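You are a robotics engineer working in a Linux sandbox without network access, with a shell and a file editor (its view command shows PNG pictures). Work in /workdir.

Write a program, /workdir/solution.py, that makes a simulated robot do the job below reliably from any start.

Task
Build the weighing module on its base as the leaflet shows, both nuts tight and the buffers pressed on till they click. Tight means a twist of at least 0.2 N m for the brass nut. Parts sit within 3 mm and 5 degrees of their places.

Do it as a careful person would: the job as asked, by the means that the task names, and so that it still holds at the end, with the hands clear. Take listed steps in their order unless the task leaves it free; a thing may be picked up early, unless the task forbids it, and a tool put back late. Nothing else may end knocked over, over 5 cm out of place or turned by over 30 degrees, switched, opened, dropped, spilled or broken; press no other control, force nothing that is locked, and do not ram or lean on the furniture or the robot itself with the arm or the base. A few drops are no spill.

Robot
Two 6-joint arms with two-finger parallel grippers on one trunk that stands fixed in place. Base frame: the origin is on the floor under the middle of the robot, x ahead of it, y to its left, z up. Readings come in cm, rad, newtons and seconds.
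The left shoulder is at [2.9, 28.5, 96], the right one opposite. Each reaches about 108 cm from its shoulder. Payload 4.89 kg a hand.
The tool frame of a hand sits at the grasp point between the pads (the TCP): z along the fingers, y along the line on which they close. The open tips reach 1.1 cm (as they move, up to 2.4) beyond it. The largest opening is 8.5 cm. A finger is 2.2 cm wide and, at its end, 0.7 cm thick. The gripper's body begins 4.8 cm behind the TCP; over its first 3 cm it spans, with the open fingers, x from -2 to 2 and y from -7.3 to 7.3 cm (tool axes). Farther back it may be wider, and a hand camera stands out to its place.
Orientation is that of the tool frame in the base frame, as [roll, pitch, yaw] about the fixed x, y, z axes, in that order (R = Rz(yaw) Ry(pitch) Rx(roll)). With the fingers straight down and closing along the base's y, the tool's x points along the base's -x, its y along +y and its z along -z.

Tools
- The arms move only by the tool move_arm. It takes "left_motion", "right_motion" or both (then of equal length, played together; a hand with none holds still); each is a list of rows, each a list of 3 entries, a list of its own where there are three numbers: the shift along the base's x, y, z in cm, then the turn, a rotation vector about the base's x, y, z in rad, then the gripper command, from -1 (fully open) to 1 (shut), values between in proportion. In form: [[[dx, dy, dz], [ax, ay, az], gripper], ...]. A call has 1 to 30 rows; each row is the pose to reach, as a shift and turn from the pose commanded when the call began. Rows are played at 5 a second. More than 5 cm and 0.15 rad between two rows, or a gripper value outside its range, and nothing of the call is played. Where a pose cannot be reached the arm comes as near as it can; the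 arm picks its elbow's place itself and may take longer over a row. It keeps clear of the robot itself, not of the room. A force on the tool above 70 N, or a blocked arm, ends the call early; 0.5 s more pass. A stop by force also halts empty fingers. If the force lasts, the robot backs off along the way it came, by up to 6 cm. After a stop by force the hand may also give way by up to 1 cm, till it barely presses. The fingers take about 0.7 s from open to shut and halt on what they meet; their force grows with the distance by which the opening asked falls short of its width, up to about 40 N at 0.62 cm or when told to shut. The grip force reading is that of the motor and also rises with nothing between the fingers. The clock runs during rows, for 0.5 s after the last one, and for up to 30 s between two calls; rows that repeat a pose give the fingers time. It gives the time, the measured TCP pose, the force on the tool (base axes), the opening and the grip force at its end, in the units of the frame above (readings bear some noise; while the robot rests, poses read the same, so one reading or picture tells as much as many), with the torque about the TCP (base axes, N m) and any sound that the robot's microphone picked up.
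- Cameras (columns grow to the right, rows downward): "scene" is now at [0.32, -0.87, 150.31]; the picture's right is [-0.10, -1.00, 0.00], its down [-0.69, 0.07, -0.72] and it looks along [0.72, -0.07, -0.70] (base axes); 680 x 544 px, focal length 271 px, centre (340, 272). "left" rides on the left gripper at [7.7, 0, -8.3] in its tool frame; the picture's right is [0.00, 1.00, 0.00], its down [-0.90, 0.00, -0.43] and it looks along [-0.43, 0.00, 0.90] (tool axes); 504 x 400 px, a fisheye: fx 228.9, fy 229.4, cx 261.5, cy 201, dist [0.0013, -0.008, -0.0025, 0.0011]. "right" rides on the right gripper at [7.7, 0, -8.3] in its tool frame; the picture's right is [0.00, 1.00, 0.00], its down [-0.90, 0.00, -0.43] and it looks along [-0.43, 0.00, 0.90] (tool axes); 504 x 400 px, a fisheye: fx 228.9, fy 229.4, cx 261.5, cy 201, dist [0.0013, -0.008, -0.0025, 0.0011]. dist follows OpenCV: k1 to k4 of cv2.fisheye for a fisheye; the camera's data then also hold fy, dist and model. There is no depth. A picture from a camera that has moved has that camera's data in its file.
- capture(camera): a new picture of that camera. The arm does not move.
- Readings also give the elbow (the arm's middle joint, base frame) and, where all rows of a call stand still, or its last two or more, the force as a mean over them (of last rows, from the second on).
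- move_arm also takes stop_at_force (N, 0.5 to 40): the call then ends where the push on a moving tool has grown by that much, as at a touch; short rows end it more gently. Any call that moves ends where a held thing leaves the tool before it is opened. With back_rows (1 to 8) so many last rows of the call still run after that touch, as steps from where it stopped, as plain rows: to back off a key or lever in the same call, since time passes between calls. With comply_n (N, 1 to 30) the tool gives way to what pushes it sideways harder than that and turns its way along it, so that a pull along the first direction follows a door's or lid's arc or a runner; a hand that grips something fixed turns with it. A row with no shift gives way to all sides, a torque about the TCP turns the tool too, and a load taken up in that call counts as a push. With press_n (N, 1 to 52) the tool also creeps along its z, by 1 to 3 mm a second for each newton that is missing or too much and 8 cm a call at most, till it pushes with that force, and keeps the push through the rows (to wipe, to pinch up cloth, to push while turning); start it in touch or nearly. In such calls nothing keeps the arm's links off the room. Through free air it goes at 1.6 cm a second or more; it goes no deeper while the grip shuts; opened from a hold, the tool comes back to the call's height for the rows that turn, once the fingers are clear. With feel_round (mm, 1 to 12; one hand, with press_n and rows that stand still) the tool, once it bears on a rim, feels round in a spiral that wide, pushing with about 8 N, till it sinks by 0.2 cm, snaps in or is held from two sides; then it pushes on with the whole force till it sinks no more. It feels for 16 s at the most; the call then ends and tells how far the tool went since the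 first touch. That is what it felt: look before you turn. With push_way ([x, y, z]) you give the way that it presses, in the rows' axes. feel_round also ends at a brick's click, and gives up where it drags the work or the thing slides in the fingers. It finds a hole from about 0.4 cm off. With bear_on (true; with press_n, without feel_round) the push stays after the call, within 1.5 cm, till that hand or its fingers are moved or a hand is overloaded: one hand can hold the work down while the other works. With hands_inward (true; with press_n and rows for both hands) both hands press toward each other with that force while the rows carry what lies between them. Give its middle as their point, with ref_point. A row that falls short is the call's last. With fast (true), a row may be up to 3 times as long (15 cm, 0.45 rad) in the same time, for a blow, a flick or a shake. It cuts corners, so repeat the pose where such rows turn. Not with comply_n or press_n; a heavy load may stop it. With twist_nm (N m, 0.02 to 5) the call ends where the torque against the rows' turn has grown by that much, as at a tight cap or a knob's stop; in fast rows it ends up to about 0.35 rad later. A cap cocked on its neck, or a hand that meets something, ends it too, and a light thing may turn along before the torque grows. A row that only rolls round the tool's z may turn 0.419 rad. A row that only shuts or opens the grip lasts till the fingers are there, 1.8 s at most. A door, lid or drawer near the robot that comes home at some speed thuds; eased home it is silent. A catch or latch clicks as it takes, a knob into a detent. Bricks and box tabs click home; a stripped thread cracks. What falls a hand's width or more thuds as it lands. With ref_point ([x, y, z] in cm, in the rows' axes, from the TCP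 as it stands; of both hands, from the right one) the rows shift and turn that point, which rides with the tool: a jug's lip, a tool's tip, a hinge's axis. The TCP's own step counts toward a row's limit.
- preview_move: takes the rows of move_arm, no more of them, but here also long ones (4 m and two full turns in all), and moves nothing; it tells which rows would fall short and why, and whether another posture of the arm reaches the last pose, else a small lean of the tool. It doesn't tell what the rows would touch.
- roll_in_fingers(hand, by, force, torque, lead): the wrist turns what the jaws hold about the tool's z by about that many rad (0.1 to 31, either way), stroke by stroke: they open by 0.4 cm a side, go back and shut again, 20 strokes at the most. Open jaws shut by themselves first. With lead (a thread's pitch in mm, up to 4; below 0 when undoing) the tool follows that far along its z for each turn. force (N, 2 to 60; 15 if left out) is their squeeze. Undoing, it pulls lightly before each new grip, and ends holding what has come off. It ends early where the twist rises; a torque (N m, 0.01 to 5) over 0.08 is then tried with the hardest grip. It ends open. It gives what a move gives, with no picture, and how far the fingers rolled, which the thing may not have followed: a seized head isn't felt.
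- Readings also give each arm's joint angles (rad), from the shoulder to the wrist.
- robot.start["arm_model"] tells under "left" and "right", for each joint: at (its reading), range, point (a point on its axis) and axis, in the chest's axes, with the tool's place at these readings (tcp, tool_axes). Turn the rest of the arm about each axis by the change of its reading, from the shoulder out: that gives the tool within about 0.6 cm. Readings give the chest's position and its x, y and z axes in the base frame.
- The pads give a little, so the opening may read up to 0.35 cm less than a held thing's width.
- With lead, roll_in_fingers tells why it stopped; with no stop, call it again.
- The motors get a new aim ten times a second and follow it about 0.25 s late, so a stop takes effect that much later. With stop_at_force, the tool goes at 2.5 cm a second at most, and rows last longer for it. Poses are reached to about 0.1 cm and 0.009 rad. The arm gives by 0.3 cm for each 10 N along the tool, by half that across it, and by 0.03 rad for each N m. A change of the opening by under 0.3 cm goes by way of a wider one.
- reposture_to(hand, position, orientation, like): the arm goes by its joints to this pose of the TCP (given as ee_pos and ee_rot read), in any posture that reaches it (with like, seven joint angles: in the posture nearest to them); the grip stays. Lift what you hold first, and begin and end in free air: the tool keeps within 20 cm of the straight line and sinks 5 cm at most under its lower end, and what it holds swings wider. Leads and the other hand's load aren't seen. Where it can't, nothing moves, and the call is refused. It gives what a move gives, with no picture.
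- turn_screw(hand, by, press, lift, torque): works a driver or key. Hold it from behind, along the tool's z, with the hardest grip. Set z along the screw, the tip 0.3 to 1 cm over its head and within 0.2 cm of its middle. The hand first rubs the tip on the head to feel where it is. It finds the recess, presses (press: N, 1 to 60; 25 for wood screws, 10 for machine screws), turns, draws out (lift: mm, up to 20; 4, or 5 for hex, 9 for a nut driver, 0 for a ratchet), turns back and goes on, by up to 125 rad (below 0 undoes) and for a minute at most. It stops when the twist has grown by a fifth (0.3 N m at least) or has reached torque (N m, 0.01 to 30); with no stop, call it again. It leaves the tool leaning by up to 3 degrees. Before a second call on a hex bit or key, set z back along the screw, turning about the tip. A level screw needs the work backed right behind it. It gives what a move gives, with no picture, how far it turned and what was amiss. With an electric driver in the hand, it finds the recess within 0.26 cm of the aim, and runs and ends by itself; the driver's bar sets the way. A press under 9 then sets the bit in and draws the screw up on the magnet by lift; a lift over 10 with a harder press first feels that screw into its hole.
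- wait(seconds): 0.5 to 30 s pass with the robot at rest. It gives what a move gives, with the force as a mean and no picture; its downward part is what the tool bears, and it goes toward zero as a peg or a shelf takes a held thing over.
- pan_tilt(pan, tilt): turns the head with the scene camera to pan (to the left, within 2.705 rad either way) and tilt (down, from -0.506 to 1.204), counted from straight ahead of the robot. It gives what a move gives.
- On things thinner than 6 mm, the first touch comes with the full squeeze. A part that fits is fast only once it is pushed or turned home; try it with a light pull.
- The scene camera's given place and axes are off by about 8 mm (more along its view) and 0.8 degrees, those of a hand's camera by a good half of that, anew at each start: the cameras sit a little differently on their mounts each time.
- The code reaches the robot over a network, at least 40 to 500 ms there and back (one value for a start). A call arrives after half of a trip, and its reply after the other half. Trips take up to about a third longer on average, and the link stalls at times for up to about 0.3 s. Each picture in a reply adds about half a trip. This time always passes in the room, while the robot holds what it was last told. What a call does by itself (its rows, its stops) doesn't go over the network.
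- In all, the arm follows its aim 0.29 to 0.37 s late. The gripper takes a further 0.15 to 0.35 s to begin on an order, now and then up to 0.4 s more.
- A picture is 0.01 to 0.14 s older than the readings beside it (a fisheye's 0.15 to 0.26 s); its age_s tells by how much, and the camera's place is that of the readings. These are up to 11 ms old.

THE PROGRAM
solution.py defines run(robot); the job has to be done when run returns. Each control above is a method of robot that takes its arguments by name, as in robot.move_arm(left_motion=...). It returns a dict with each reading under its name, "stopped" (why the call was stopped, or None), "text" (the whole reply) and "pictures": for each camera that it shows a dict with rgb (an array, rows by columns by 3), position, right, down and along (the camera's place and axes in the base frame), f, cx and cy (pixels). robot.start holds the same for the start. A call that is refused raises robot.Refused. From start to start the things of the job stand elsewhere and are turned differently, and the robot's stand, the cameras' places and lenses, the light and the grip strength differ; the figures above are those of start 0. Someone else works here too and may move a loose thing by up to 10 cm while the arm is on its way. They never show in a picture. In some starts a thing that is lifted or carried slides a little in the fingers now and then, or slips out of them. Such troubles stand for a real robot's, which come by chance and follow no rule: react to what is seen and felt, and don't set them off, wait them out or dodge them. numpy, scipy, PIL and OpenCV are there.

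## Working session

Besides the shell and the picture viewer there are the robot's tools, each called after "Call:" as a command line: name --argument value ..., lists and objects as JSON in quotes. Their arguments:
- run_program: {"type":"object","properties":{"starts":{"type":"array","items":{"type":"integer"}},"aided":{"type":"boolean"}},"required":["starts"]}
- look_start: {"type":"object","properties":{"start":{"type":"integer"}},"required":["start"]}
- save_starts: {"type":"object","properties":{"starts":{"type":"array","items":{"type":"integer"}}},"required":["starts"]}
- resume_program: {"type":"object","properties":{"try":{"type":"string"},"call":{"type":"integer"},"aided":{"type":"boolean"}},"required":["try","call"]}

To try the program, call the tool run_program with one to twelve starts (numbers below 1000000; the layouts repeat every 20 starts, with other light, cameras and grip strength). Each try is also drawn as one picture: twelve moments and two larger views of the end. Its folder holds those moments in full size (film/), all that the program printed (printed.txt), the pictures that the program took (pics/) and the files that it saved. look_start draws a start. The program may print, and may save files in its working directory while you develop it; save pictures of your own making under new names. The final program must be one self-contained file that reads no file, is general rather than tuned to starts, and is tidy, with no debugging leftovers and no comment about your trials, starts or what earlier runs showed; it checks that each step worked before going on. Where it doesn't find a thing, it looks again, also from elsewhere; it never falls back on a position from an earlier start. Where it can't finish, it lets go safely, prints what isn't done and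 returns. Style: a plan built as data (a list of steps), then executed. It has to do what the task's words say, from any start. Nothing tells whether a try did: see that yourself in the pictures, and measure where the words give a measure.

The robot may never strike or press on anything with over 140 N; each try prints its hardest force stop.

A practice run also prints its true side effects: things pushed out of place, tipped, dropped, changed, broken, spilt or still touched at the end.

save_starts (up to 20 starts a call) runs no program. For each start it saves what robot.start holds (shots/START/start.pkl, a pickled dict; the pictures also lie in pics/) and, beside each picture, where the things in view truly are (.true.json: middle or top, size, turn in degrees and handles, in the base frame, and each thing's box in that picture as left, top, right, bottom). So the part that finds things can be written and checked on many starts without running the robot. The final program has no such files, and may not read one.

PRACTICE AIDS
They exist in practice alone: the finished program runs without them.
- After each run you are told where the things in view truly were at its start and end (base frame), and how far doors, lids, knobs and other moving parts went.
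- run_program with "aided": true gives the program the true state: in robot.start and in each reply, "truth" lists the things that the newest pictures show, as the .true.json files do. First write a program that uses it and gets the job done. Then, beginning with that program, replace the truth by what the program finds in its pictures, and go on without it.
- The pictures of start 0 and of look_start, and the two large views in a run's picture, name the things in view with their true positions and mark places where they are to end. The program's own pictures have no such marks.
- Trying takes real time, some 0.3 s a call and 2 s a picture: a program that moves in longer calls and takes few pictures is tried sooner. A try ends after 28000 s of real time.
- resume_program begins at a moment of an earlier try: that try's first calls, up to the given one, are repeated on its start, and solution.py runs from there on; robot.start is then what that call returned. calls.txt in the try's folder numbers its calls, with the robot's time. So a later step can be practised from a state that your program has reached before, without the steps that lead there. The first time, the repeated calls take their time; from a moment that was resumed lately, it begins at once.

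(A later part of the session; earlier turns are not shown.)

```bash
cd /workdir/dev; cat p7_job.py
```

```text
# ----------------------------------------------------------------------------
# The job
# ----------------------------------------------------------------------------

TIGHT = 0.3          # N m with which the nuts are done up
TIGHT_ENOUGH = 0.22  # where the pads cannot give that much
PITCH = 1.0          # mm
LEAST_ROLL = 15      # rad; a nut that is tight sooner has jammed on its way down
SEATED = 0.3         # a part that stops higher above its place than this is not home
TRIES = 8            # for each step
PLACE_TOLERANCE = 0.3
SKEW_TOLERANCE = 0.25  # how far aside a part's turning under its nut may take its ends
ANGLE_TOLERANCE = math.radians(4)
STUDY_ANGLES = ((-1.4, 0.3), (0, 0.45), (1.4, 0.3), (2.7, 0.1))


class Job:
    def __init__(self, robot):
        self.robot, self.bench = robot, Bench()
        self.left, self.right = Arm(robot, "left"), Arm(robot, "right")
        self.base_astray = self.nut_loosened = False

    # -- moving and looking

    def travel(self, arm, goal):
        way = way_to(self.bench, arm, goal)
        if way is None:
            raise Trouble("no clear way for the hand")
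        if not arm.move(*way, step=3.0 if arm.held else Arm.ROW_SHIFT):
            raise Trouble(f"the hand was stopped on its way: {arm.reply['stopped'] or 'it fell short'}")

    def park(self, arm):
        """Take the hand back to its own side, high above the bench's front."""
        goal = tool_pose((Arm.REST_AHEAD, arm.side * Arm.REST_ASIDE, self.bench.z + 26))
        if norm(arm.aim[:3, 3] - goal[:3, 3]) > 1:
            self.travel(arm, goal)

    def take_turn(self, arm):
        self.park(self.left if arm is self.right else self.right)

    def look(self, arm):
        picture = self.robot.capture(camera=arm.name)["pictures"][arm.name]
        arm.camera.note_mount(picture, arm.pose)
        return View(picture, arm.camera, arm.opening, self.bench.points())

    def look_from(self, arm, pose):
        self.travel(arm, pose)
        return self.look(arm)

    # -- getting to know the bench

    def survey(self):
        """Pictures of the whole work area from above, each with the region that it shows well."""
        x0, x1, y0, y1 = WORK_AREA
        shots = []
        for arm, stops in ((self.left, (0.68, 0.86)), (self.right, (0.56, 0.38, 0.2))):
            self.take_turn(arm)
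            for share in stops:
                y = y0 + share * (y1 - y0)
                view = self.look_from(arm, viewpoint(arm, ((x0 + x1) / 2 - 4, y, self.bench.z), 34))
                shots.append((view, (x0, x1, max(y - 24, y0), min(y + 24, y1))))
        return shots

    def find_base(self, shots):
        """Its brass stop tells which way round the base stands; once built on, it is taken to have kept that way."""
        known, found = self.bench.built.get("base"), []
        for view, region in shots:
            for pose in candidates(view, BASE, self.bench.z, region, ()):
                pose = fit_standing([view], BASE, pose)
                score, share = agreement(view, BASE, pose)
                ways = [pose, pose @ flat(0, 0, 0, math.pi)]
                stop = grid_points(2.4, 4, -0.8, 0.8, 2, 0.2)
                signs = [way[:3, 0] @ known.pose[:3, 0] if known else sample(view.tint("brass"), view.pixels(apply(way, stop))).mean()
                         for way in ways]
                if score > 0.4 and share > 0.5 and max(signs) > 0.1:
                    found.append(Part(BASE, ways[int(np.argmax(signs))], score * share))
        if not found:
            raise Trouble("the base is not to be seen")
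        best = max(found, key=lambda part: part.score)
        self.bench.built.setdefault("base", best)
        self.bench.move_module(best.pose)

    def track_base(self, views, doubt, fitted=()):
        """See whether the base, which stands loose, is still where it was; follow it where it has gone by more than `doubt`."""
        bench, base = self.bench, self.bench.built["base"]
        others = bench.module[1:] + bench.loose + list(fitted)
        poses = [fit_standing(views, BASE, base.pose, others, stages, 0.3) for stages in (FINE, COARSE)]
        near, far = [(*max(agreement(view, BASE, pose, others) for view in views), pose) for pose in poses]
        score, share, pose = far if far[0] > near[0] + 0.08 else near
        if share > 0.4 and score < 0.35:
            self.base_astray = True
            raise Trouble("the base is not where it was")
        if share > 0.4 and score > 0.6:
            ends = [(-8, 0, 0), (8, 0, 0)]
            moved = np.linalg.norm(apply(pose, ends) - apply(base.pose, ends), axis=1).max()
            bench.move_module(blend(base.pose, pose, 1.0 if moved > doubt else 0.3 if moved < 0.2 else 0.0))

    def feel_height(self):
        """Touch the base's plate with the shut fingers, to learn how high it and the bench are."""
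        arm, base = self.right, self.bench.built["base"]
        spot = min((apply(base.pose, (0, y, PLATE)) for y in (-4, 4)), key=lambda spot: distance(spot, arm.shoulder))
        touch = backed_off(tool_pose(spot), tip_reach(0))
        self.travel(arm, shifted(touch, dz=6))
        arm.work_fingers(0)
        arm.move(shifted(touch, dz=2))
        touched = not arm.play(arm.path(arm.aim, shifted(touch, dz=-1.5), step=0.12), stop_at_force=3)
        error = arm.pose[2, 3] - touch[2, 3]
        arm.move(shifted(touch, dz=6))
        arm.work_fingers(FULL_OPENING)
        if not touched:
            raise Trouble("the base's plate was not felt")
        base.pose = shifted(base.pose, dz=error)
        self.bench.z = base.pose[2, 3]

    def circle_base(self, arm, angles):
        middle = apply(self.bench.built["base"].pose, (0, 0, PLATE))
        self.take_turn(arm)
        return [self.look_from(arm, viewpoint(arm, middle, 21, yaw, lean)) for yaw, lean in angles]

    def calibrate(self, views, slack):
        """Find where a hand's camera truly sits from its pictures of the base, whose place may be off by `slack`."""
        base, camera = self.bench.built["base"], views[0].camera
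        first, correction = base.pose, camera.correction

        def arrange(x):
            camera.correction = correction @ frame(x[:3], x[3:6])
            return shifted(first, *x[6:9]) @ flat(0, 0, 0, x[9])

        spread = np.r_[0.5, 0.5, 0.5, 0.015, 0.015, 0.015, slack, 0.05 * slack[0]] + 1e-5
        base.pose = fit(views, BASE, arrange, spread, WIDE[1:] + COARSE + FINE[2:], self.bench.loose)
        self.bench.z = base.pose[2, 3]
        if np.median([agreement(view, BASE, base.pose, self.bench.loose)[0] for view in views]) < 0.6:
            camera.correction, base.pose = correction, first
            raise Trouble("the pictures of the base do not agree")

    def take_stock(self, shots):
        self.bench.loose = []
        for view, region in shots:
            self.bench.add_sightings(view, region)
        self.bench.map_out([view for view, _ in shots])

    def prepare(self):
        shots = self.survey()
        self.find_base(shots)
        self.take_stock(shots)
        views = self.circle_base(self.right, ((-2.2, 0), (-1.4, 0), (-0.7, 0.35), (0, 0), (0.7, 0.35), (1.6, 0), (2.4, -0.2)))
        self.calibrate(views, (1, 1, 1))
        self.feel_height()
        self.calibrate(views, (1, 1, 0))
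        self.calibrate(self.circle_base(self.left, ((-1.6, 0.2), (-0.6, 0.3), (0.5, 0.2))), (0, 0, 0))
        self.take_stock(shots)

    # -- fetching a part

    def study(self, kind, spot):
        """Look at a spot from all sides for a part that may lie anyhow. Tells whether it is found."""
        bench, away = self.bench, 30 if kind is PAN else 25
        for _ in range(2):
            target = (*spot[:2], bench.z + 1.5)
            arm = max((self.right, self.left), key=lambda arm: min(arm.slack(tool_pose(target)), 3))
            heading = arm.posture(tool_pose(target))[1]
            self.take_turn(arm)
            poses = [viewpoint(arm, target, away, heading + yaw, lean) for yaw, lean in STUDY_ANGLES]
            self.travel(arm, viewpoint(arm, target, away, heading))
            arm.work_fingers(FULL_OPENING)
            views = [self.look(arm)] + [self.look_from(arm, pose) for pose in poses if is_clear(bench, arm, pose, 1.0)]
            self.track_base(views, 1.0)
            part = locate(bench, views, kind, region_about(spot, 18))
            if part is None or part.score < 0.3:
                return False
            if part.score > 0.6 and distance(part.centre, spot) < 8:
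                break
            spot = part.centre
        among_other_things = bench.look_up(bench.to_clutter, part.centre)[0] < 2.5
        if part.score < (0.72 if among_other_things else 0.48):
            return False
        bench.loose.append(part)
        return True

    def search(self, kind):
        """Look over the whole bench again; then closely wherever something like the part shows, and round the module."""
        bench, shots = self.bench, self.survey()
        known = [part for part in bench.loose if part.kind is kind]
        for view, region in shots:
            bench.add_sightings(view, region)
        hints = [part for part in bench.loose if part.kind is kind and not any(other.covers(part.centre) for other in known)]
        bench.loose = [part for part in bench.loose if part not in hints]
        views, base = [view for view, _ in shots], bench.built["base"]
        hints += filter(None, (locate(bench, views, kind, region) for _, region in shots))
        spots = [hint.centre for hint in sorted(hints, key=lambda hint: -hint.score) if hint.score > 0.25]
        spots += [apply(base.pose, (x, y, 0)) for x, y in ((0, 0), (0, 14), (22, 0), (-22, 0))]
        return any(self.study(kind, spot) for k, spot in enumerate(spots) if all(distance(spot, tried) > 6 for tried in spots[:k]))

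    def find_strays(self):
        bench = self.bench
        while bench.astray:
            part = bench.astray[0]
            if not self.study(part.kind, part.centre) and bench.count(part.kind) < NEEDED[part.kind]:
                self.search(part.kind)
            bench.astray.remove(part)

    def choose(self, step):
        """The arm and the grasp for the step's next move, and whether that takes the part straight to its place.

        A part that has fallen, or that the growing module would shut in, is moved first. None if no grasp has room.
        """
        bench, arms = self.bench, (self.right, self.left)

        def moves(parts):
            return [(arm, grasp, False) for part in parts for arm in arms if (grasp := best_grasp(bench, arm, part))]

        def gets_shut_in(part):
            last = LAST_STEP[part.kind]
            return part.score > 0.65 and last.name not in bench.built and not any(best_grasp(foreseen(bench, last), arm, part) for arm in arms)

        parts = [part for part in bench.loose if part.kind is step.kind]
        options = moves(bench.fallen) if bench.fallen else (
            moves(filter(gets_shut_in, bench.loose))
            or [(self.right, grasp, True) for part in parts if (grasp := direct_grasp(bench, self.right, part, step))]
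            or moves(parts))
        return min(options, key=lambda option: option[1].cost - 2 * option[1].part.score, default=None)

    def sweep_out(self, part):
        """Bring a part that the fingers cannot get round out into the open."""
        bench = self.bench
        for margin in (0.25, 0, -0.3):
            if options := [sweep for arm in (self.right, self.left) for sweep in sweeps(bench, arm, part, margin)]:
                break
        else:
            bench.lose(part)
            raise Trouble(f"the fingers have no room at the {part.kind.name}")
        sweep = max(options, key=lambda sweep: sweep.worth)
        arm, first, near = sweep.arm, sweep.first, backed_off(sweep.first, 0.8)
        bench.in_vain.append(first)
        self.take_turn(arm)
        self.travel(arm, viewpoint_over(bench, arm, first))
        arm.work_fingers(0)
        arm.move(backed_off(first, APPROACH))
        rows = arm.path(arm.aim, near, step=0.4) + arm.path(near, backed_off(first, -0.8 * sweep.on_top), step=0.12)
        touched = not arm.play(rows, stop_at_force=3)
        if (inverse(first) @ arm.pose)[2, 3] > -0.9 and touched >= sweep.on_top:
            start = arm.aim
            if sweep.on_top:
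                arm.press(4, arm.path(start, shifted(start, *sweep.shift), step=0.3), push_way=[0, 0, -1])
            else:
                arm.move(shifted(start, *sweep.shift), step=0.2, stop_at_force=6)
            part.pose = shifted(part.pose, *(arm.aim - start)[:2, 3])
        arm.move(backed_off(arm.aim, APPROACH), step=0.5, stop_at_force=10)
        bench.lose(part)

    def sight(self, arm, part):
        """Look again at a loose part and at what is round it. Tells whether it is still about where it was."""
        bench, view, before = self.bench, self.look(arm), part.centre
        bench.loose.remove(part)
        others = bench.module + bench.loose
        poses = [fit_standing([view], part.kind, part.pose, others, stages) for stages in (FINE, COARSE)]
        score, share, pose = max(((*rate(view, part.kind, pose, others), pose) for pose in poses), key=lambda rated: rated[0])
        if part.fallen and score > 0.4 and share > 0.25:
            part.pose = pose
            bench.loose.append(part)
            return distance(before, part.centre) < 1.5
        bench.add_sightings(view, region_about(before, 16))
        rivals = [other for other in bench.loose if other.kind is part.kind and part.covers(other.centre)]
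        if part.fallen or score < max([0.55] + [rival.score - 0.03 for rival in rivals]) or share < 0.25:
            bench.loose = [other for other in bench.loose if other not in rivals or (other.score > 0.65 and not part.fallen)]
            if bench.count(part.kind) < NEEDED[part.kind]:
                bench.astray.append(part)
            return False
        part.pose = pose
        bench.loose = [other for other in bench.loose if not part.covers(other.centre)] + [part]
        return distance(before, part.centre) < 1.5

    def close_in(self, arm, grasp):
        """Bring the open hand over the part and look. Tells whether the grasp still holds good."""
        self.take_turn(arm)
        self.travel(arm, viewpoint_over(self.bench, arm, grasp.tool))
        arm.work_fingers(grasp.opening)
        good = self.sight(arm, grasp.part) and arm.reaches(grasp.tool, 0.2) and has_room(self.bench, arm, grasp)
        if not good:
            self.bench.in_vain.append(grasp.tool)
        return good

    def pick(self, arm, grasp):
        """Come down round the part, see that it is there, take it and lift it. Tells whether that worked.

        Where the part has been missed twice, the grip's width alone tells whether it is there.
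        """
        part, above, by_touch = grasp.part, backed_off(grasp.tool, APPROACH), self.bench.tries_near(grasp.tool) >= 2
        arm.work_fingers(grasp.opening)
< truncated lines 290-327 >
... view

    def let_go(self, arm, back, play=1.2):
        """Open the fingers a little and draw them away. Gives the part as it was let go."""
        part = Part(arm.held.kind, arm.pose @ arm.held.pose)
        arm.work_fingers(arm.width + play)
        arm.held = None
        arm.move(backed_off(arm.aim, 1.5), step=0.4)
        arm.move(arm.within_reach(backed_off(arm.aim, back - 1.5), 0.2), step=1.5)
        return part

    def put_down(self, arm, step):
        """Stand the held part on a free spot from which the right hand can fit it."""
        bench, kind, measured = self.bench, arm.held.kind, False
        place = free_spot(bench, arm, self.right, step if step.kind is kind else LAST_STEP[kind])
        self.travel(arm, arm.within_reach(shifted(place @ release_for(arm.held, arm.width), dz=2.5), 0.2))
        with contextlib.suppress(Trouble):
            self.measure_hold(arm)
            measured = True
        tool = place @ release_for(arm.held, arm.width)
        arm.move(arm.within_reach(shifted(tool, dz=2.0), 0.2))
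        near = shifted(tool, dz=0.5)
        arm.play(arm.path(arm.aim, near, step=0.4) + arm.path(near, shifted(tool, dz=-0.2), step=0.1), stop_at_force=4)
        if not arm.gripping:
            raise Trouble(f"the {kind.name} slipped out of the fingers")
        if measured and arm.pose[2, 3] > tool[2, 3] + 0.7:
            arm.move(arm.within_reach(shifted(tool, dz=4.0), 0.2), step=1.0)
            bench.avoid(place[:3, 3])
            raise Trouble(f"the {kind.name} met something where it was to be put down")
        tilted = tilt_of(tool @ arm.held.pose) > 0.06
        part = self.let_go(arm, APPROACH, 0.7 if tilted else 1.2)
        if tilted or not measured or part.pose[2, 3] > bench.z + 0.3:
            bench.astray.append(part)
        else:
            bench.loose.append(Part(kind, place))
            self.sight(arm, bench.loose[-1])

    def fetch(self, step):
        """Get a part for the step into the right hand, if need be by way of a better spot."""
        bench = self.bench
        for _ in range(12):
            self.find_strays()
            if not any(part.kind is step.kind for part in bench.loose) and not any(self.search(step.kind) for _ in range(2)):
                raise DeadEnd(f"no {step.kind.name} is to be seen")
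            arm, grasp, direct = self.choose(step) or (None, None, False)
            if grasp is None and bench.fallen:
                self.sweep_out(bench.fallen[0])
            elif grasp is None:
                next(part for part in bench.loose if part.kind is step.kind).fallen = True
            elif self.close_in(arm, grasp) and self.pick(arm, grasp):
                if direct:
                    return
                self.put_down(arm, step)
        raise Trouble(f"the {step.kind.name} could not be fetched")

    # -- fitting a part

    def seat(self, step):
        arm = self.right
        seat = seat_for(self.bench, arm, step, arm.held.pose, arm.width)
        if seat is None:
            raise Trouble(f"the {step.kind.name} is held badly for its place")
        return seat

    def line_up(self, step):
        """Hold the part just above its pins; gives the tool pose at which it is home."""
        arm, taken = self.right, self.right.held.centre
        for move, height in ((self.travel, 2.0), (Arm.move, HOVER)):
            move(arm, arm.within_reach(shifted(self.seat(step), dz=step.pins + height) @ inverse(arm.held.pose), 0.1))
            view = self.measure_hold(arm)
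            if step.kind.period == 0 and norm(arm.held.centre - taken) > 0.5:
                raise Trouble(f"the {step.kind.name} has slid in the fingers")
            self.track_base([view], 0.5, [Part(step.kind, view.tool @ arm.held.pose)])
        home = self.seat(step) @ inverse(arm.held.pose)
        arm.move(shifted(home, dz=step.pins + HOVER - 0.3))
        return home

    def gap(self, home):
        """How far above its place the held part is."""
        arm = self.right
        if not arm.gripping:
            raise Trouble(f"the {arm.held.kind.name} slipped out of the fingers")
        return arm.pose[2, 3] - home[2, 3]

    def lower(self, step, home, force):
        """Down along the pins until the part bears on something."""
        arm, heights = self.right, [step.pins + 0.3, step.pins - 0.3, 0.3, -0.3]
        rows = arm.path(arm.aim, shifted(home, dz=heights[0]))
        for start, end, length in zip(heights, heights[1:], (0.1, 0.3, 0.1)):
            rows += arm.path(shifted(home, dz=start), shifted(home, dz=end), step=length)
        arm.play(rows, stop_at_force=force)

    def lift_off(self, step, home, why):
        arm = self.right
        arm.move(shifted(arm.aim, dz=step.pins + HOVER - self.gap(home)), step=0.5)
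        raise Trouble(f"the {step.kind.name} {why}")

    def ease_on(self, step, home, depth):
        """Slide the part down its pins to `depth` above home, feeling for the way where it catches."""
        self.lower(step, home, 6)
        for width in (3, 3, 4, 5):
            if self.gap(home) >= depth:
                self.right.press(10, feel_round=width, push_way=[0, 0, -1])
        if self.gap(home) >= depth:
            self.lift_off(step, home, "did not go onto its pins")

    def slip(self, step, home):
        """Put a part with two holes on a stud and a dowel, and square it up within their play."""
        arm = self.right
        self.ease_on(step, home, SEATED)
        pins = frame(apply(arm.pose @ arm.held.pose, step.kind.holes))
        arm.move(about(pins, frame(turn=turn_between(arm.pose, home)), arm.pose), stop_at_force=6)
        arm.play(arm.path(arm.aim, shifted(arm.aim, dz=-0.5), step=0.1), stop_at_force=3)

    def lay(self, step, home):
        """Set the pan on the buffers, whose cones draw it into place."""
        for aside in (np.zeros(3), *(0.3 * ring(6))):
            self.lower(step, shifted(home, *aside), 4)
            if self.gap(home) < 0.55:
                return
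            self.right.move(shifted(self.right.aim, dz=0.5), step=0.3)
        self.lift_off(step, home, "did not go over the buffers' tips")

    def holds_fast(self):
        """Pull lightly at the part in the fingers."""
        arm = self.right
        start = arm.pose
        stuck = not arm.play(arm.path(start, shifted(start, dz=0.7), step=0.08), stop_at_force=6)
        return stuck and arm.gripping and arm.pose[2, 3] - start[2, 3] < 0.25

    def screw(self, step, home):
        arm = self.right
        self.ease_on(step, home, step.pins - 0.17)
        stud = frame(apply(arm.aim @ arm.held.pose, (0, 0, 0)))
        angles = np.arange(0.13, arm.roll(arm.aim) + Arm.WRIST_LIMIT - 0.3, 0.13)
        turns = list(itertools.takewhile(lambda pose: arm.slack(pose) > 0, (about(stud, flat(0, 0, 0, -angle), arm.aim) for angle in angles)))
        arm.press(5, turns, twist_nm=0.15)
        if not self.holds_fast():
            self.lift_off(step, home, "did not take its thread")
        self.tighten(step, LEAST_ROLL)

    def tighten(self, step, least_roll):
        arm, rolled, twists = self.right, 0.0, []
        for _ in range(15):
            self.centre_on_nut(step)
            reply = arm.use("roll_in_fingers", by=31, lead=PITCH, torque=TIGHT)
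            rolled += reply["fingers rolled"]
            if rolled >= least_roll and (reply["stopped"] or reply["fingers rolled"] < 2 * reply["strokes"]):
                twists.append(self.twist_borne())
                if max(twists) >= TIGHT - 0.02 or sum(twist > TIGHT_ENOUGH for twist in twists) >= 3:
                    return
        self.let_go(arm, step.pins + 3)
        raise DeadEnd("the nut is on its thread, but does not come down tight")

    def centre_on_nut(self, step):
        """Take hold of the nut anew if the hand leans, is off its axis or has sunk along it."""
        arm = self.right
        foot = np.maximum(apply(arm.pose @ arm.held.pose, (0, 0, 0)), (-math.inf, -math.inf, place_of(self.bench, step)[2, 3]))
        tool = hold_on_nut(arm, foot)
        off = inverse(arm.pose) @ tool
        if abs(off[0, 3]) > 0.12 or abs(off[2, 3]) > 0.18 or tilt_of(off) > 0.03:
            arm.work_fingers(arm.width + 1.0)
            arm.held.pose = inverse(tool) @ frame(foot)
            arm.move(tool, step=0.1, stop_at_force=6)

    def twist_borne(self):
        """Twist the nut by small steps; gives the most that it bears before it turns or the pads slip."""
        arm = self.right
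        arm.grip = 1 - 2 * arm.opening / FULL_OPENING
        arm.work_fingers(0)
        torques = []
        while len(torques) < 12 and max(torques, default=0) < TIGHT - 0.02 and arm.roll(arm.aim) > -Arm.WRIST_LIMIT:
            arm.play([arm.aim @ flat(0, 0, 0, 0.03)] * 2)
            torques.append(arm.read("moment")[2])
        return max(torques, default=0)

    def click(self, step, home):
        """Press a buffer onto its pin till it is heard to snap home."""
        arm = self.right
        arm.sounds = ""
        self.lower(step, home, 6)
        for force, feeling in ((10, {"feel_round": 3}), (14, {}), (10, {"feel_round": 4}), (20, {})):
            if not self.snapped() and (feeling or self.gap(home) < step.pins - 0.2):
                arm.press(force, push_way=[0, 0, -1], **feeling)
        if not self.snapped():
            self.lift_off(step, home, "did not click")

    def snapped(self):
        sounds = self.right.sounds
        return max(sounds.rfind("snap"), sounds.rfind("click")) > sounds.rfind("pop")

    def inspect(self, step):
        """Look from two sides at a part that has been let go on its place, and see that it sits there."""
        arm, bench = self.right, self.bench
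        heading, yaw = arm.posture(arm.aim)[1], arm.unwound(arm.aim)[6]
        aside = viewpoint(arm, bench.built[step.name].centre, 19, yaw + math.copysign(1.5, heading - yaw))
        views = [self.look(arm), self.look_from(arm, aside)]
        self.track_base(views, 0.2)
        if step.fixing == "screw":
            *below, clamped, nut = bench.module
            clamped.pose = fit_turned(views, clamped, nut.pose, below + [nut] + bench.loose)
        part = bench.built.pop(step.name)
        place, others = place_of(bench, step), bench.module + bench.loose
        part.pose = fit_free(views, part.kind, place, others)
        part.score = max(agreement(view, part.kind, part.pose, others)[0] for view in views)
        error = inverse(place) @ part.pose
        if part.score < 0.35:
            bench.astray.append(part)
            raise Trouble(f"the {step.kind.name} is not to be seen at its place")
        askew = max(abs(yaw_of(error)), tilt_of(error)) > ANGLE_TOLERANCE
        if step.fixing in ("slip", "lay") and (askew or norm(error[:2, 3]) > PLACE_TOLERANCE or error[2, 3] > SEATED + 0.1):
            bench.loose.append(Part(part.kind, part.pose, part.score, fallen=True))
            raise Trouble(f"the {step.kind.name} does not sit right")
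        part.pose = place @ flat(error[0, 3], error[1, 3], 0, yaw_of(error))
        bench.built[step.name] = part
        return error

    def come_down(self, tool, opening):
        """Bring the right hand's open fingers down round a part of the module."""
        arm = self.right
        self.travel(arm, viewpoint_over(self.bench, arm, tool))
        arm.work_fingers(opening)
        arm.move(arm.within_reach(backed_off(tool, APPROACH), 0.1))
        if not arm.move(backed_off(tool, 3.2), tool, step=0.4, stop_at_force=8):
            arm.move(arm.within_reach(backed_off(tool, APPROACH), 0.1), step=1.5)
            raise Trouble("the fingers met something on the module")

    def straighten(self, step):
        """If the part under the nut has turned along with it, pinch it back into line and do the nut up again."""
        arm, bench = self.right, self.bench
        clamped, nut = bench.module[-2:]
        place = place_of(bench, PLAN[PLAN.index(step) - 1])
        length = distance(clamped.centre, nut.centre) + clamped.kind.radius
        if abs(yaw_of(inverse(place) @ clamped.pose)) * length > SKEW_TOLERANCE:
            clamped.pose = place
            grasp = best_grasp(bench, arm, clamped, lambda grasp: distance(grasp.tool[:3, 3], nut.centre) > 0.7 * length)
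            if grasp:
                self.come_down(grasp.tool, grasp.opening)
                self.nut_loosened = True
                arm.work_fingers(0)
                arm.work_fingers(grasp.opening)
                arm.move(backed_off(grasp.tool, APPROACH), step=1.0)
        if self.nut_loosened:
            tool, width = hold_on_nut(arm, nut.pose[:3, 3]), NUT.grips[0].width
            self.come_down(tool, width + 1.4)
            arm.held, arm.width = Part(NUT, inverse(tool) @ nut.pose), width
            self.tighten(step, 0)
            self.let_go(arm, step.pins + 3)
            self.nut_loosened = False
            self.inspect(step)

    # -- the steps, and what is done when one goes wrong

    def recover(self, step):
        """Empty the hands and find out again where things are."""
        for arm in (self.right, self.left):
            if arm.gripping:
                self.put_down(arm, step)
            elif arm.held:
                self.bench.astray.append(Part(arm.held.kind, arm.aim @ arm.held.pose))
                arm.held = None
                arm.move(arm.within_reach(shifted(arm.aim, dz=6)), step=1.5)
                arm.work_fingers(FULL_OPENING)
        if self.base_astray:
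            self.find_base(self.survey())
            self.base_astray = False

    def fit_part(self, step):
        self.recover(step)
        if step.name not in self.bench.built:
            self.fetch(step)
            getattr(self, step.fixing)(step, self.line_up(step))
            self.let_go(self.right, step.pins + 3)
            self.bench.built[step.name] = Part(step.kind, place_of(self.bench, step))
        self.inspect(step)
        for _ in range(2 * (step.fixing == "screw")):
            self.straighten(step)

    def attempt(self, name, action, tries=TRIES):
        """Carry out an action, trying again where it goes wrong. Tells whether it is done."""
        for _ in range(tries):
            try:
                action()
                return True
            except (Trouble, self.robot.Refused, ValueError, cv2.error) as trouble:
                print(f"{name}: {trouble}")
                if isinstance(trouble, DeadEnd):
                    break
        return False

    def finish(self):
        """Leave both hands empty and clear of the bench."""
        for arm in (self.right, self.left):
            if arm.gripping:
                self.attempt("putting down", lambda: self.put_down(arm, LAST_STEP[arm.held.kind]), 2)
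            if not self.attempt("drawing back", lambda: self.park(arm), 1):
                arm.move(arm.within_reach(shifted(arm.aim, dz=self.bench.z + 26 - arm.aim[2, 3])))
                self.attempt("drawing back", lambda: self.park(arm), 1)
```

```bash
cd /workdir/dev; sed -n 286,330p p7_job.py; cat p8_run.py; cat p5_bench.py
```

```text
        Where the part has been missed twice, the grip's width alone tells whether it is there.
        """
        part, above, by_touch = grasp.part, backed_off(grasp.tool, APPROACH), self.bench.tries_near(grasp.tool) >= 2
        arm.work_fingers(grasp.opening)
        arm.move(above)
        if arm.move(backed_off(grasp.tool, 3.2), grasp.tool, step=0.4, stop_at_force=8) and (by_touch or self.sight(arm, part)):
            off = inverse(arm.pose) @ grasp.tool
            if norm(off[:2, 3]) < 0.5 and norm(turn_between(np.eye(4), off)) < (0.12 if part.kind.period else 0.25):
                if norm(off[:2, 3]) > 0.15:
                    arm.move(grasp.tool, step=0.1, stop_at_force=8)
                    off = inverse(arm.pose) @ grasp.tool
                arm.work_fingers(0)
                if -0.45 < arm.opening - grasp.width < 0.15 and arm.opening > 0.03:
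                    self.bench.loose.remove(part)
                    arm.held, arm.width = Part(part.kind, shifted(grasp.held, off[0, 3], 0, off[2, 3])), grasp.width
                    self.lift(arm)
                    return True
                arm.work_fingers(max(grasp.opening, arm.opening + 1))
        self.bench.in_vain.append(grasp.tool)
        arm.move(above, step=1.5)
        if part in self.bench.loose:
            self.bench.lose(part)
        return False

    def lift(self, arm):
        """Raise the part that has just been gripped clear of all that is round it."""
        kind = arm.held.kind
        points = apply(arm.aim @ arm.held.pose, kind.surface)
        rise = next((dz for dz in range(2, 7) if self.bench.is_apart(points + (0, 0, dz), 1.5).all()), 7)
        if not arm.move(arm.within_reach(shifted(arm.aim, dz=rise), 0.2), step=0.5, stop_at_force=12):
            if arm.gripping:
                self.bench.astray.append(self.let_go(arm, APPROACH))
            raise Trouble(f"the {kind.name} did not come up with the hand")

    def measure_hold(self, arm):
        """Look at the part in the fingers and bring its pose there up to date."""
        view, held = self.look(arm), arm.held
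        pose, score = fit_held(view, held, arm.width)
        if not arm.gripping or score < 0.35:
            raise Trouble(f"the {held.kind.name} is not in the fingers as it should be")
        held.pose = inverse(view.tool) @ pose
        return view

    def let_go(self, arm, back, play=1.2):
        """Open the fingers a little and draw them away. Gives the part as it was let go."""
def run(robot):
    job, undone = Job(robot), list(PLAN)
    try:
        if job.attempt("getting to know the bench", job.prepare, 3):
            while undone and job.attempt(undone[0].name, lambda: job.fit_part(undone[0])):
                undone.pop(0)
    finally:
        job.finish()
        print(f"Not done: {', '.join(step.name for step in undone)}." if undone else "The module is built.")
# ----------------------------------------------------------------------------
# What stands on the bench, and where the gripper has room
# ----------------------------------------------------------------------------

WORK_AREA = (58.0, 112.0, -72.0, 34.0)     # the stretch in front of the robot that is searched
USUAL_BENCH_HEIGHT = 74.0                  # a first guess; the base's edges give the true one
HAND = (Shape().box(-2, 2, -7.3, 7.3, -7.8, -4.8).box(-3.8, 3.8, -6.5, 6.5, -12, -7.8).box(-4, 4, -4, 4, -18, -12)
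        .box(-5.5, 5.5, -5.5, 5.5, -30, -18).box(-5, 9.7, -2.2, 2.2, -12, -7))
HAND_BODY = HAND.surface(1.3)
WRIST_SIZE = 6.5


@functools.lru_cache(None)
def finger_points(opening):
    return finger_shape(opening).surface(0.6)


def region_about(point, half):
    return point[0] - half, point[0] + half, point[1] - half, point[1] + half


class Bench:
    MAP_STEP = 0.5
    MAP_AREA = (45.0, 130.0, -95.0, 50.0)

    def __init__(self):
        self.z = USUAL_BENCH_HEIGHT
        self.loose, self.built = [], {}
        self.astray = []    # parts that were let go or lost from view, each where it last was
        self.in_vain = []   # tool poses in which a grasp or a sweep has been tried
        self.plain = self.to_edge = self.to_tall = self.to_clutter = None

    @property
    def module(self):
        return list(self.built.values())

    @property
    def fallen(self):
        return [part for part in self.loose if part.fallen]

    def move_module(self, pose):
        """The base is at this pose now, and all that is built on it has gone along."""
        base, pose = self.built["base"], flat(*pose[:3, 3], yaw_of(pose))
        for part in self.module[1:]:
            part.pose = pose @ inverse(base.pose) @ part.pose
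        base.pose = pose

    def lose(self, part):
        self.loose.remove(part)
        self.astray.append(part)

    def count(self, kind):
        return sum(part.kind is kind for part in self.module + self.loose)

    def tries_like(self, tool):
        return sum(norm(tried[:3, 3] - tool[:3, 3]) < 0.8 and np.trace(tried[:3, :3].T @ tool[:3, :3]) > 2.95 for tried in self.in_vain)

    def tries_near(self, tool):
        return sum(norm(tried[:3, 3] - tool[:3, 3]) < 2 for tried in self.in_vain)

    def points(self):
        return grid_points(*WORK_AREA, self.z, 1.0).reshape(-1, 3)

    def map_out(self, views):
        """Find the bench's edge, and whatever stands on it that is none of the parts."""
        points = grid_points(*self.MAP_AREA, self.z, self.MAP_STEP)
        bare, other = np.zeros(points.shape[:2], bool), np.zeros(points.shape[:2], bool)
        for view in views:
            shown = view.shows(points.reshape(-1, 3), self.module + self.loose).reshape(bare.shape)
            shown &= np.linalg.norm(points - view.pose[:3, 3], axis=2) < 62
            tint = sample(view.tint("bench"), view.pixels(points))
            bare |= shown & (tint > 0.5)
            other |= shown & (tint < 0.5)
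        _, labels = cv2.connectedComponents(cv2.morphologyEx(np.uint8(bare), cv2.MORPH_OPEN, np.ones((3, 3))))
        top = labels == 1 + np.bincount(labels.ravel())[1:].argmax()
        hull = cv2.fillConvexPoly(np.zeros(bare.shape, np.uint8), cv2.convexHull(cv2.findNonZero(np.uint8(top))), 1)
        self.to_edge = cv2.distanceTransform(hull, cv2.DIST_L2, 5) * self.MAP_STEP
        by_parts = ~self.is_apart(points.reshape(-1, 3), 2.5).reshape(bare.shape)
        self.plain = cv2.erode(cv2.morphologyEx(np.uint8(top | by_parts) & hull, cv2.MORPH_CLOSE, np.ones((5, 5))), np.ones((3, 3)))
        strange = np.uint8(other & ~bare & (self.to_edge > 1.5))
        clutter = cv2.morphologyEx(strange, cv2.MORPH_OPEN, np.ones((2, 2)))
        clutter.flat[~self.is_apart(points.reshape(-1, 3), 1.5)] = 0
        self.to_clutter = cv2.distanceTransform(1 - clutter, cv2.DIST_L2, 5) * self.MAP_STEP
        tall = cv2.morphologyEx(strange, cv2.MORPH_OPEN, np.ones((5, 5)))
        _, labels, stats, _ = cv2.connectedComponentsWithStats(tall)
        tall = (labels > 0) & (stats[labels, cv2.CC_STAT_AREA] * self.MAP_STEP ** 2 > 220)
        self.to_tall = cv2.distanceTransform(np.uint8(~tall), cv2.DIST_L2, 5) * self.MAP_STEP

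    def avoid(self, spot):
        """Put nothing down near this spot."""
        points = grid_points(*self.MAP_AREA, self.z, self.MAP_STEP)
        self.to_clutter = np.minimum(self.to_clutter, np.linalg.norm(points[..., :2] - spot[:2], axis=2) - 3)

    def look_up(self, chart, points):
        cells = np.rint((np.atleast_2d(points)[:, :2] - self.MAP_AREA[::2]) / self.MAP_STEP).astype(int)
        cells = np.clip(cells, 0, np.array(chart.shape) - 1)
        return chart[cells[:, 0], cells[:, 1]]

    def is_apart(self, points, margin, but=()):
        """Which of the points keep `margin` from the module and the loose parts."""
        apart = np.ones(len(points), bool)
        for part in self.module + self.loose:
            if part not in but:
                apart &= ~part.is_near(points, margin)
        return apart

    def is_free(self, points, margin, but=()):
        """Whether the points keep `margin` from all that stands on the bench."""
        if self.to_tall is not None:
            leaning_back = 0.2 * (points[:, 2] - self.z)
            if (self.look_up(self.to_tall, points - leaning_back[:, None] * (1, 0, 0)) < margin + 0.5).any():
                return False
        return self.is_apart(points, margin, but).all()

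    def room(self, arm, tool, opening, but=(), margins=(1.0, 0.5, 0.2)):
        """The first of the margins that the fingers keep from everything; 0 if they keep none, or hand or wrist would touch."""
        fingers, body, wrist = apply(tool, finger_points(round(opening, 1))), apply(tool, HAND_BODY), arm.wrist_joints(tool)
        if fingers[:, 2].min() < self.z + 0.02 or body[:, 2].min() < self.z + 0.8 or wrist[:, 2].min() < self.z + WRIST_SIZE + 4:
            return 0.0
        if not self.is_free(body, 0.6) or not self.is_free(wrist, WRIST_SIZE):
            return 0.0
        return next((margin for margin in margins if self.is_free(fingers, margin, but)), 0.0)

    def add_sightings(self, view, region):
        """Bring the list of standing parts up to date with a picture of that region."""
        def overlaps(part, others):
            return any(other.covers(part.centre) or part.covers(other.centre) for other in others)

        fixed, seen = self.module + self.fallen, []
        for kind in LOOSE_KINDS:
            if sum(part.kind is kind for part in self.module) < NEEDED[kind]:
                for part in detect(view, kind, self.z, region, fixed):
                    surer = [other for other in self.loose if other.kind is not kind and other.score > part.score]
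                    if not overlaps(part, fixed + seen + surer):
                        seen.append(part)
        self.loose = [part for part in self.loose if not overlaps(part, seen) and not self.is_gone(view, part)] + seen

    def is_gone(self, view, part):
        """Whether the picture shows bare bench where the part was."""
        points = part.centre + np.array([[0, 0, 0], [0.5, 0, 0], [-0.5, 0, 0], [0, 0.5, 0], [0, -0.5, 0]])
        return not part.fallen and view.shows(points).all() and sample(view.tint("bench"), view.pixels(points)).mean() > 0.6
```

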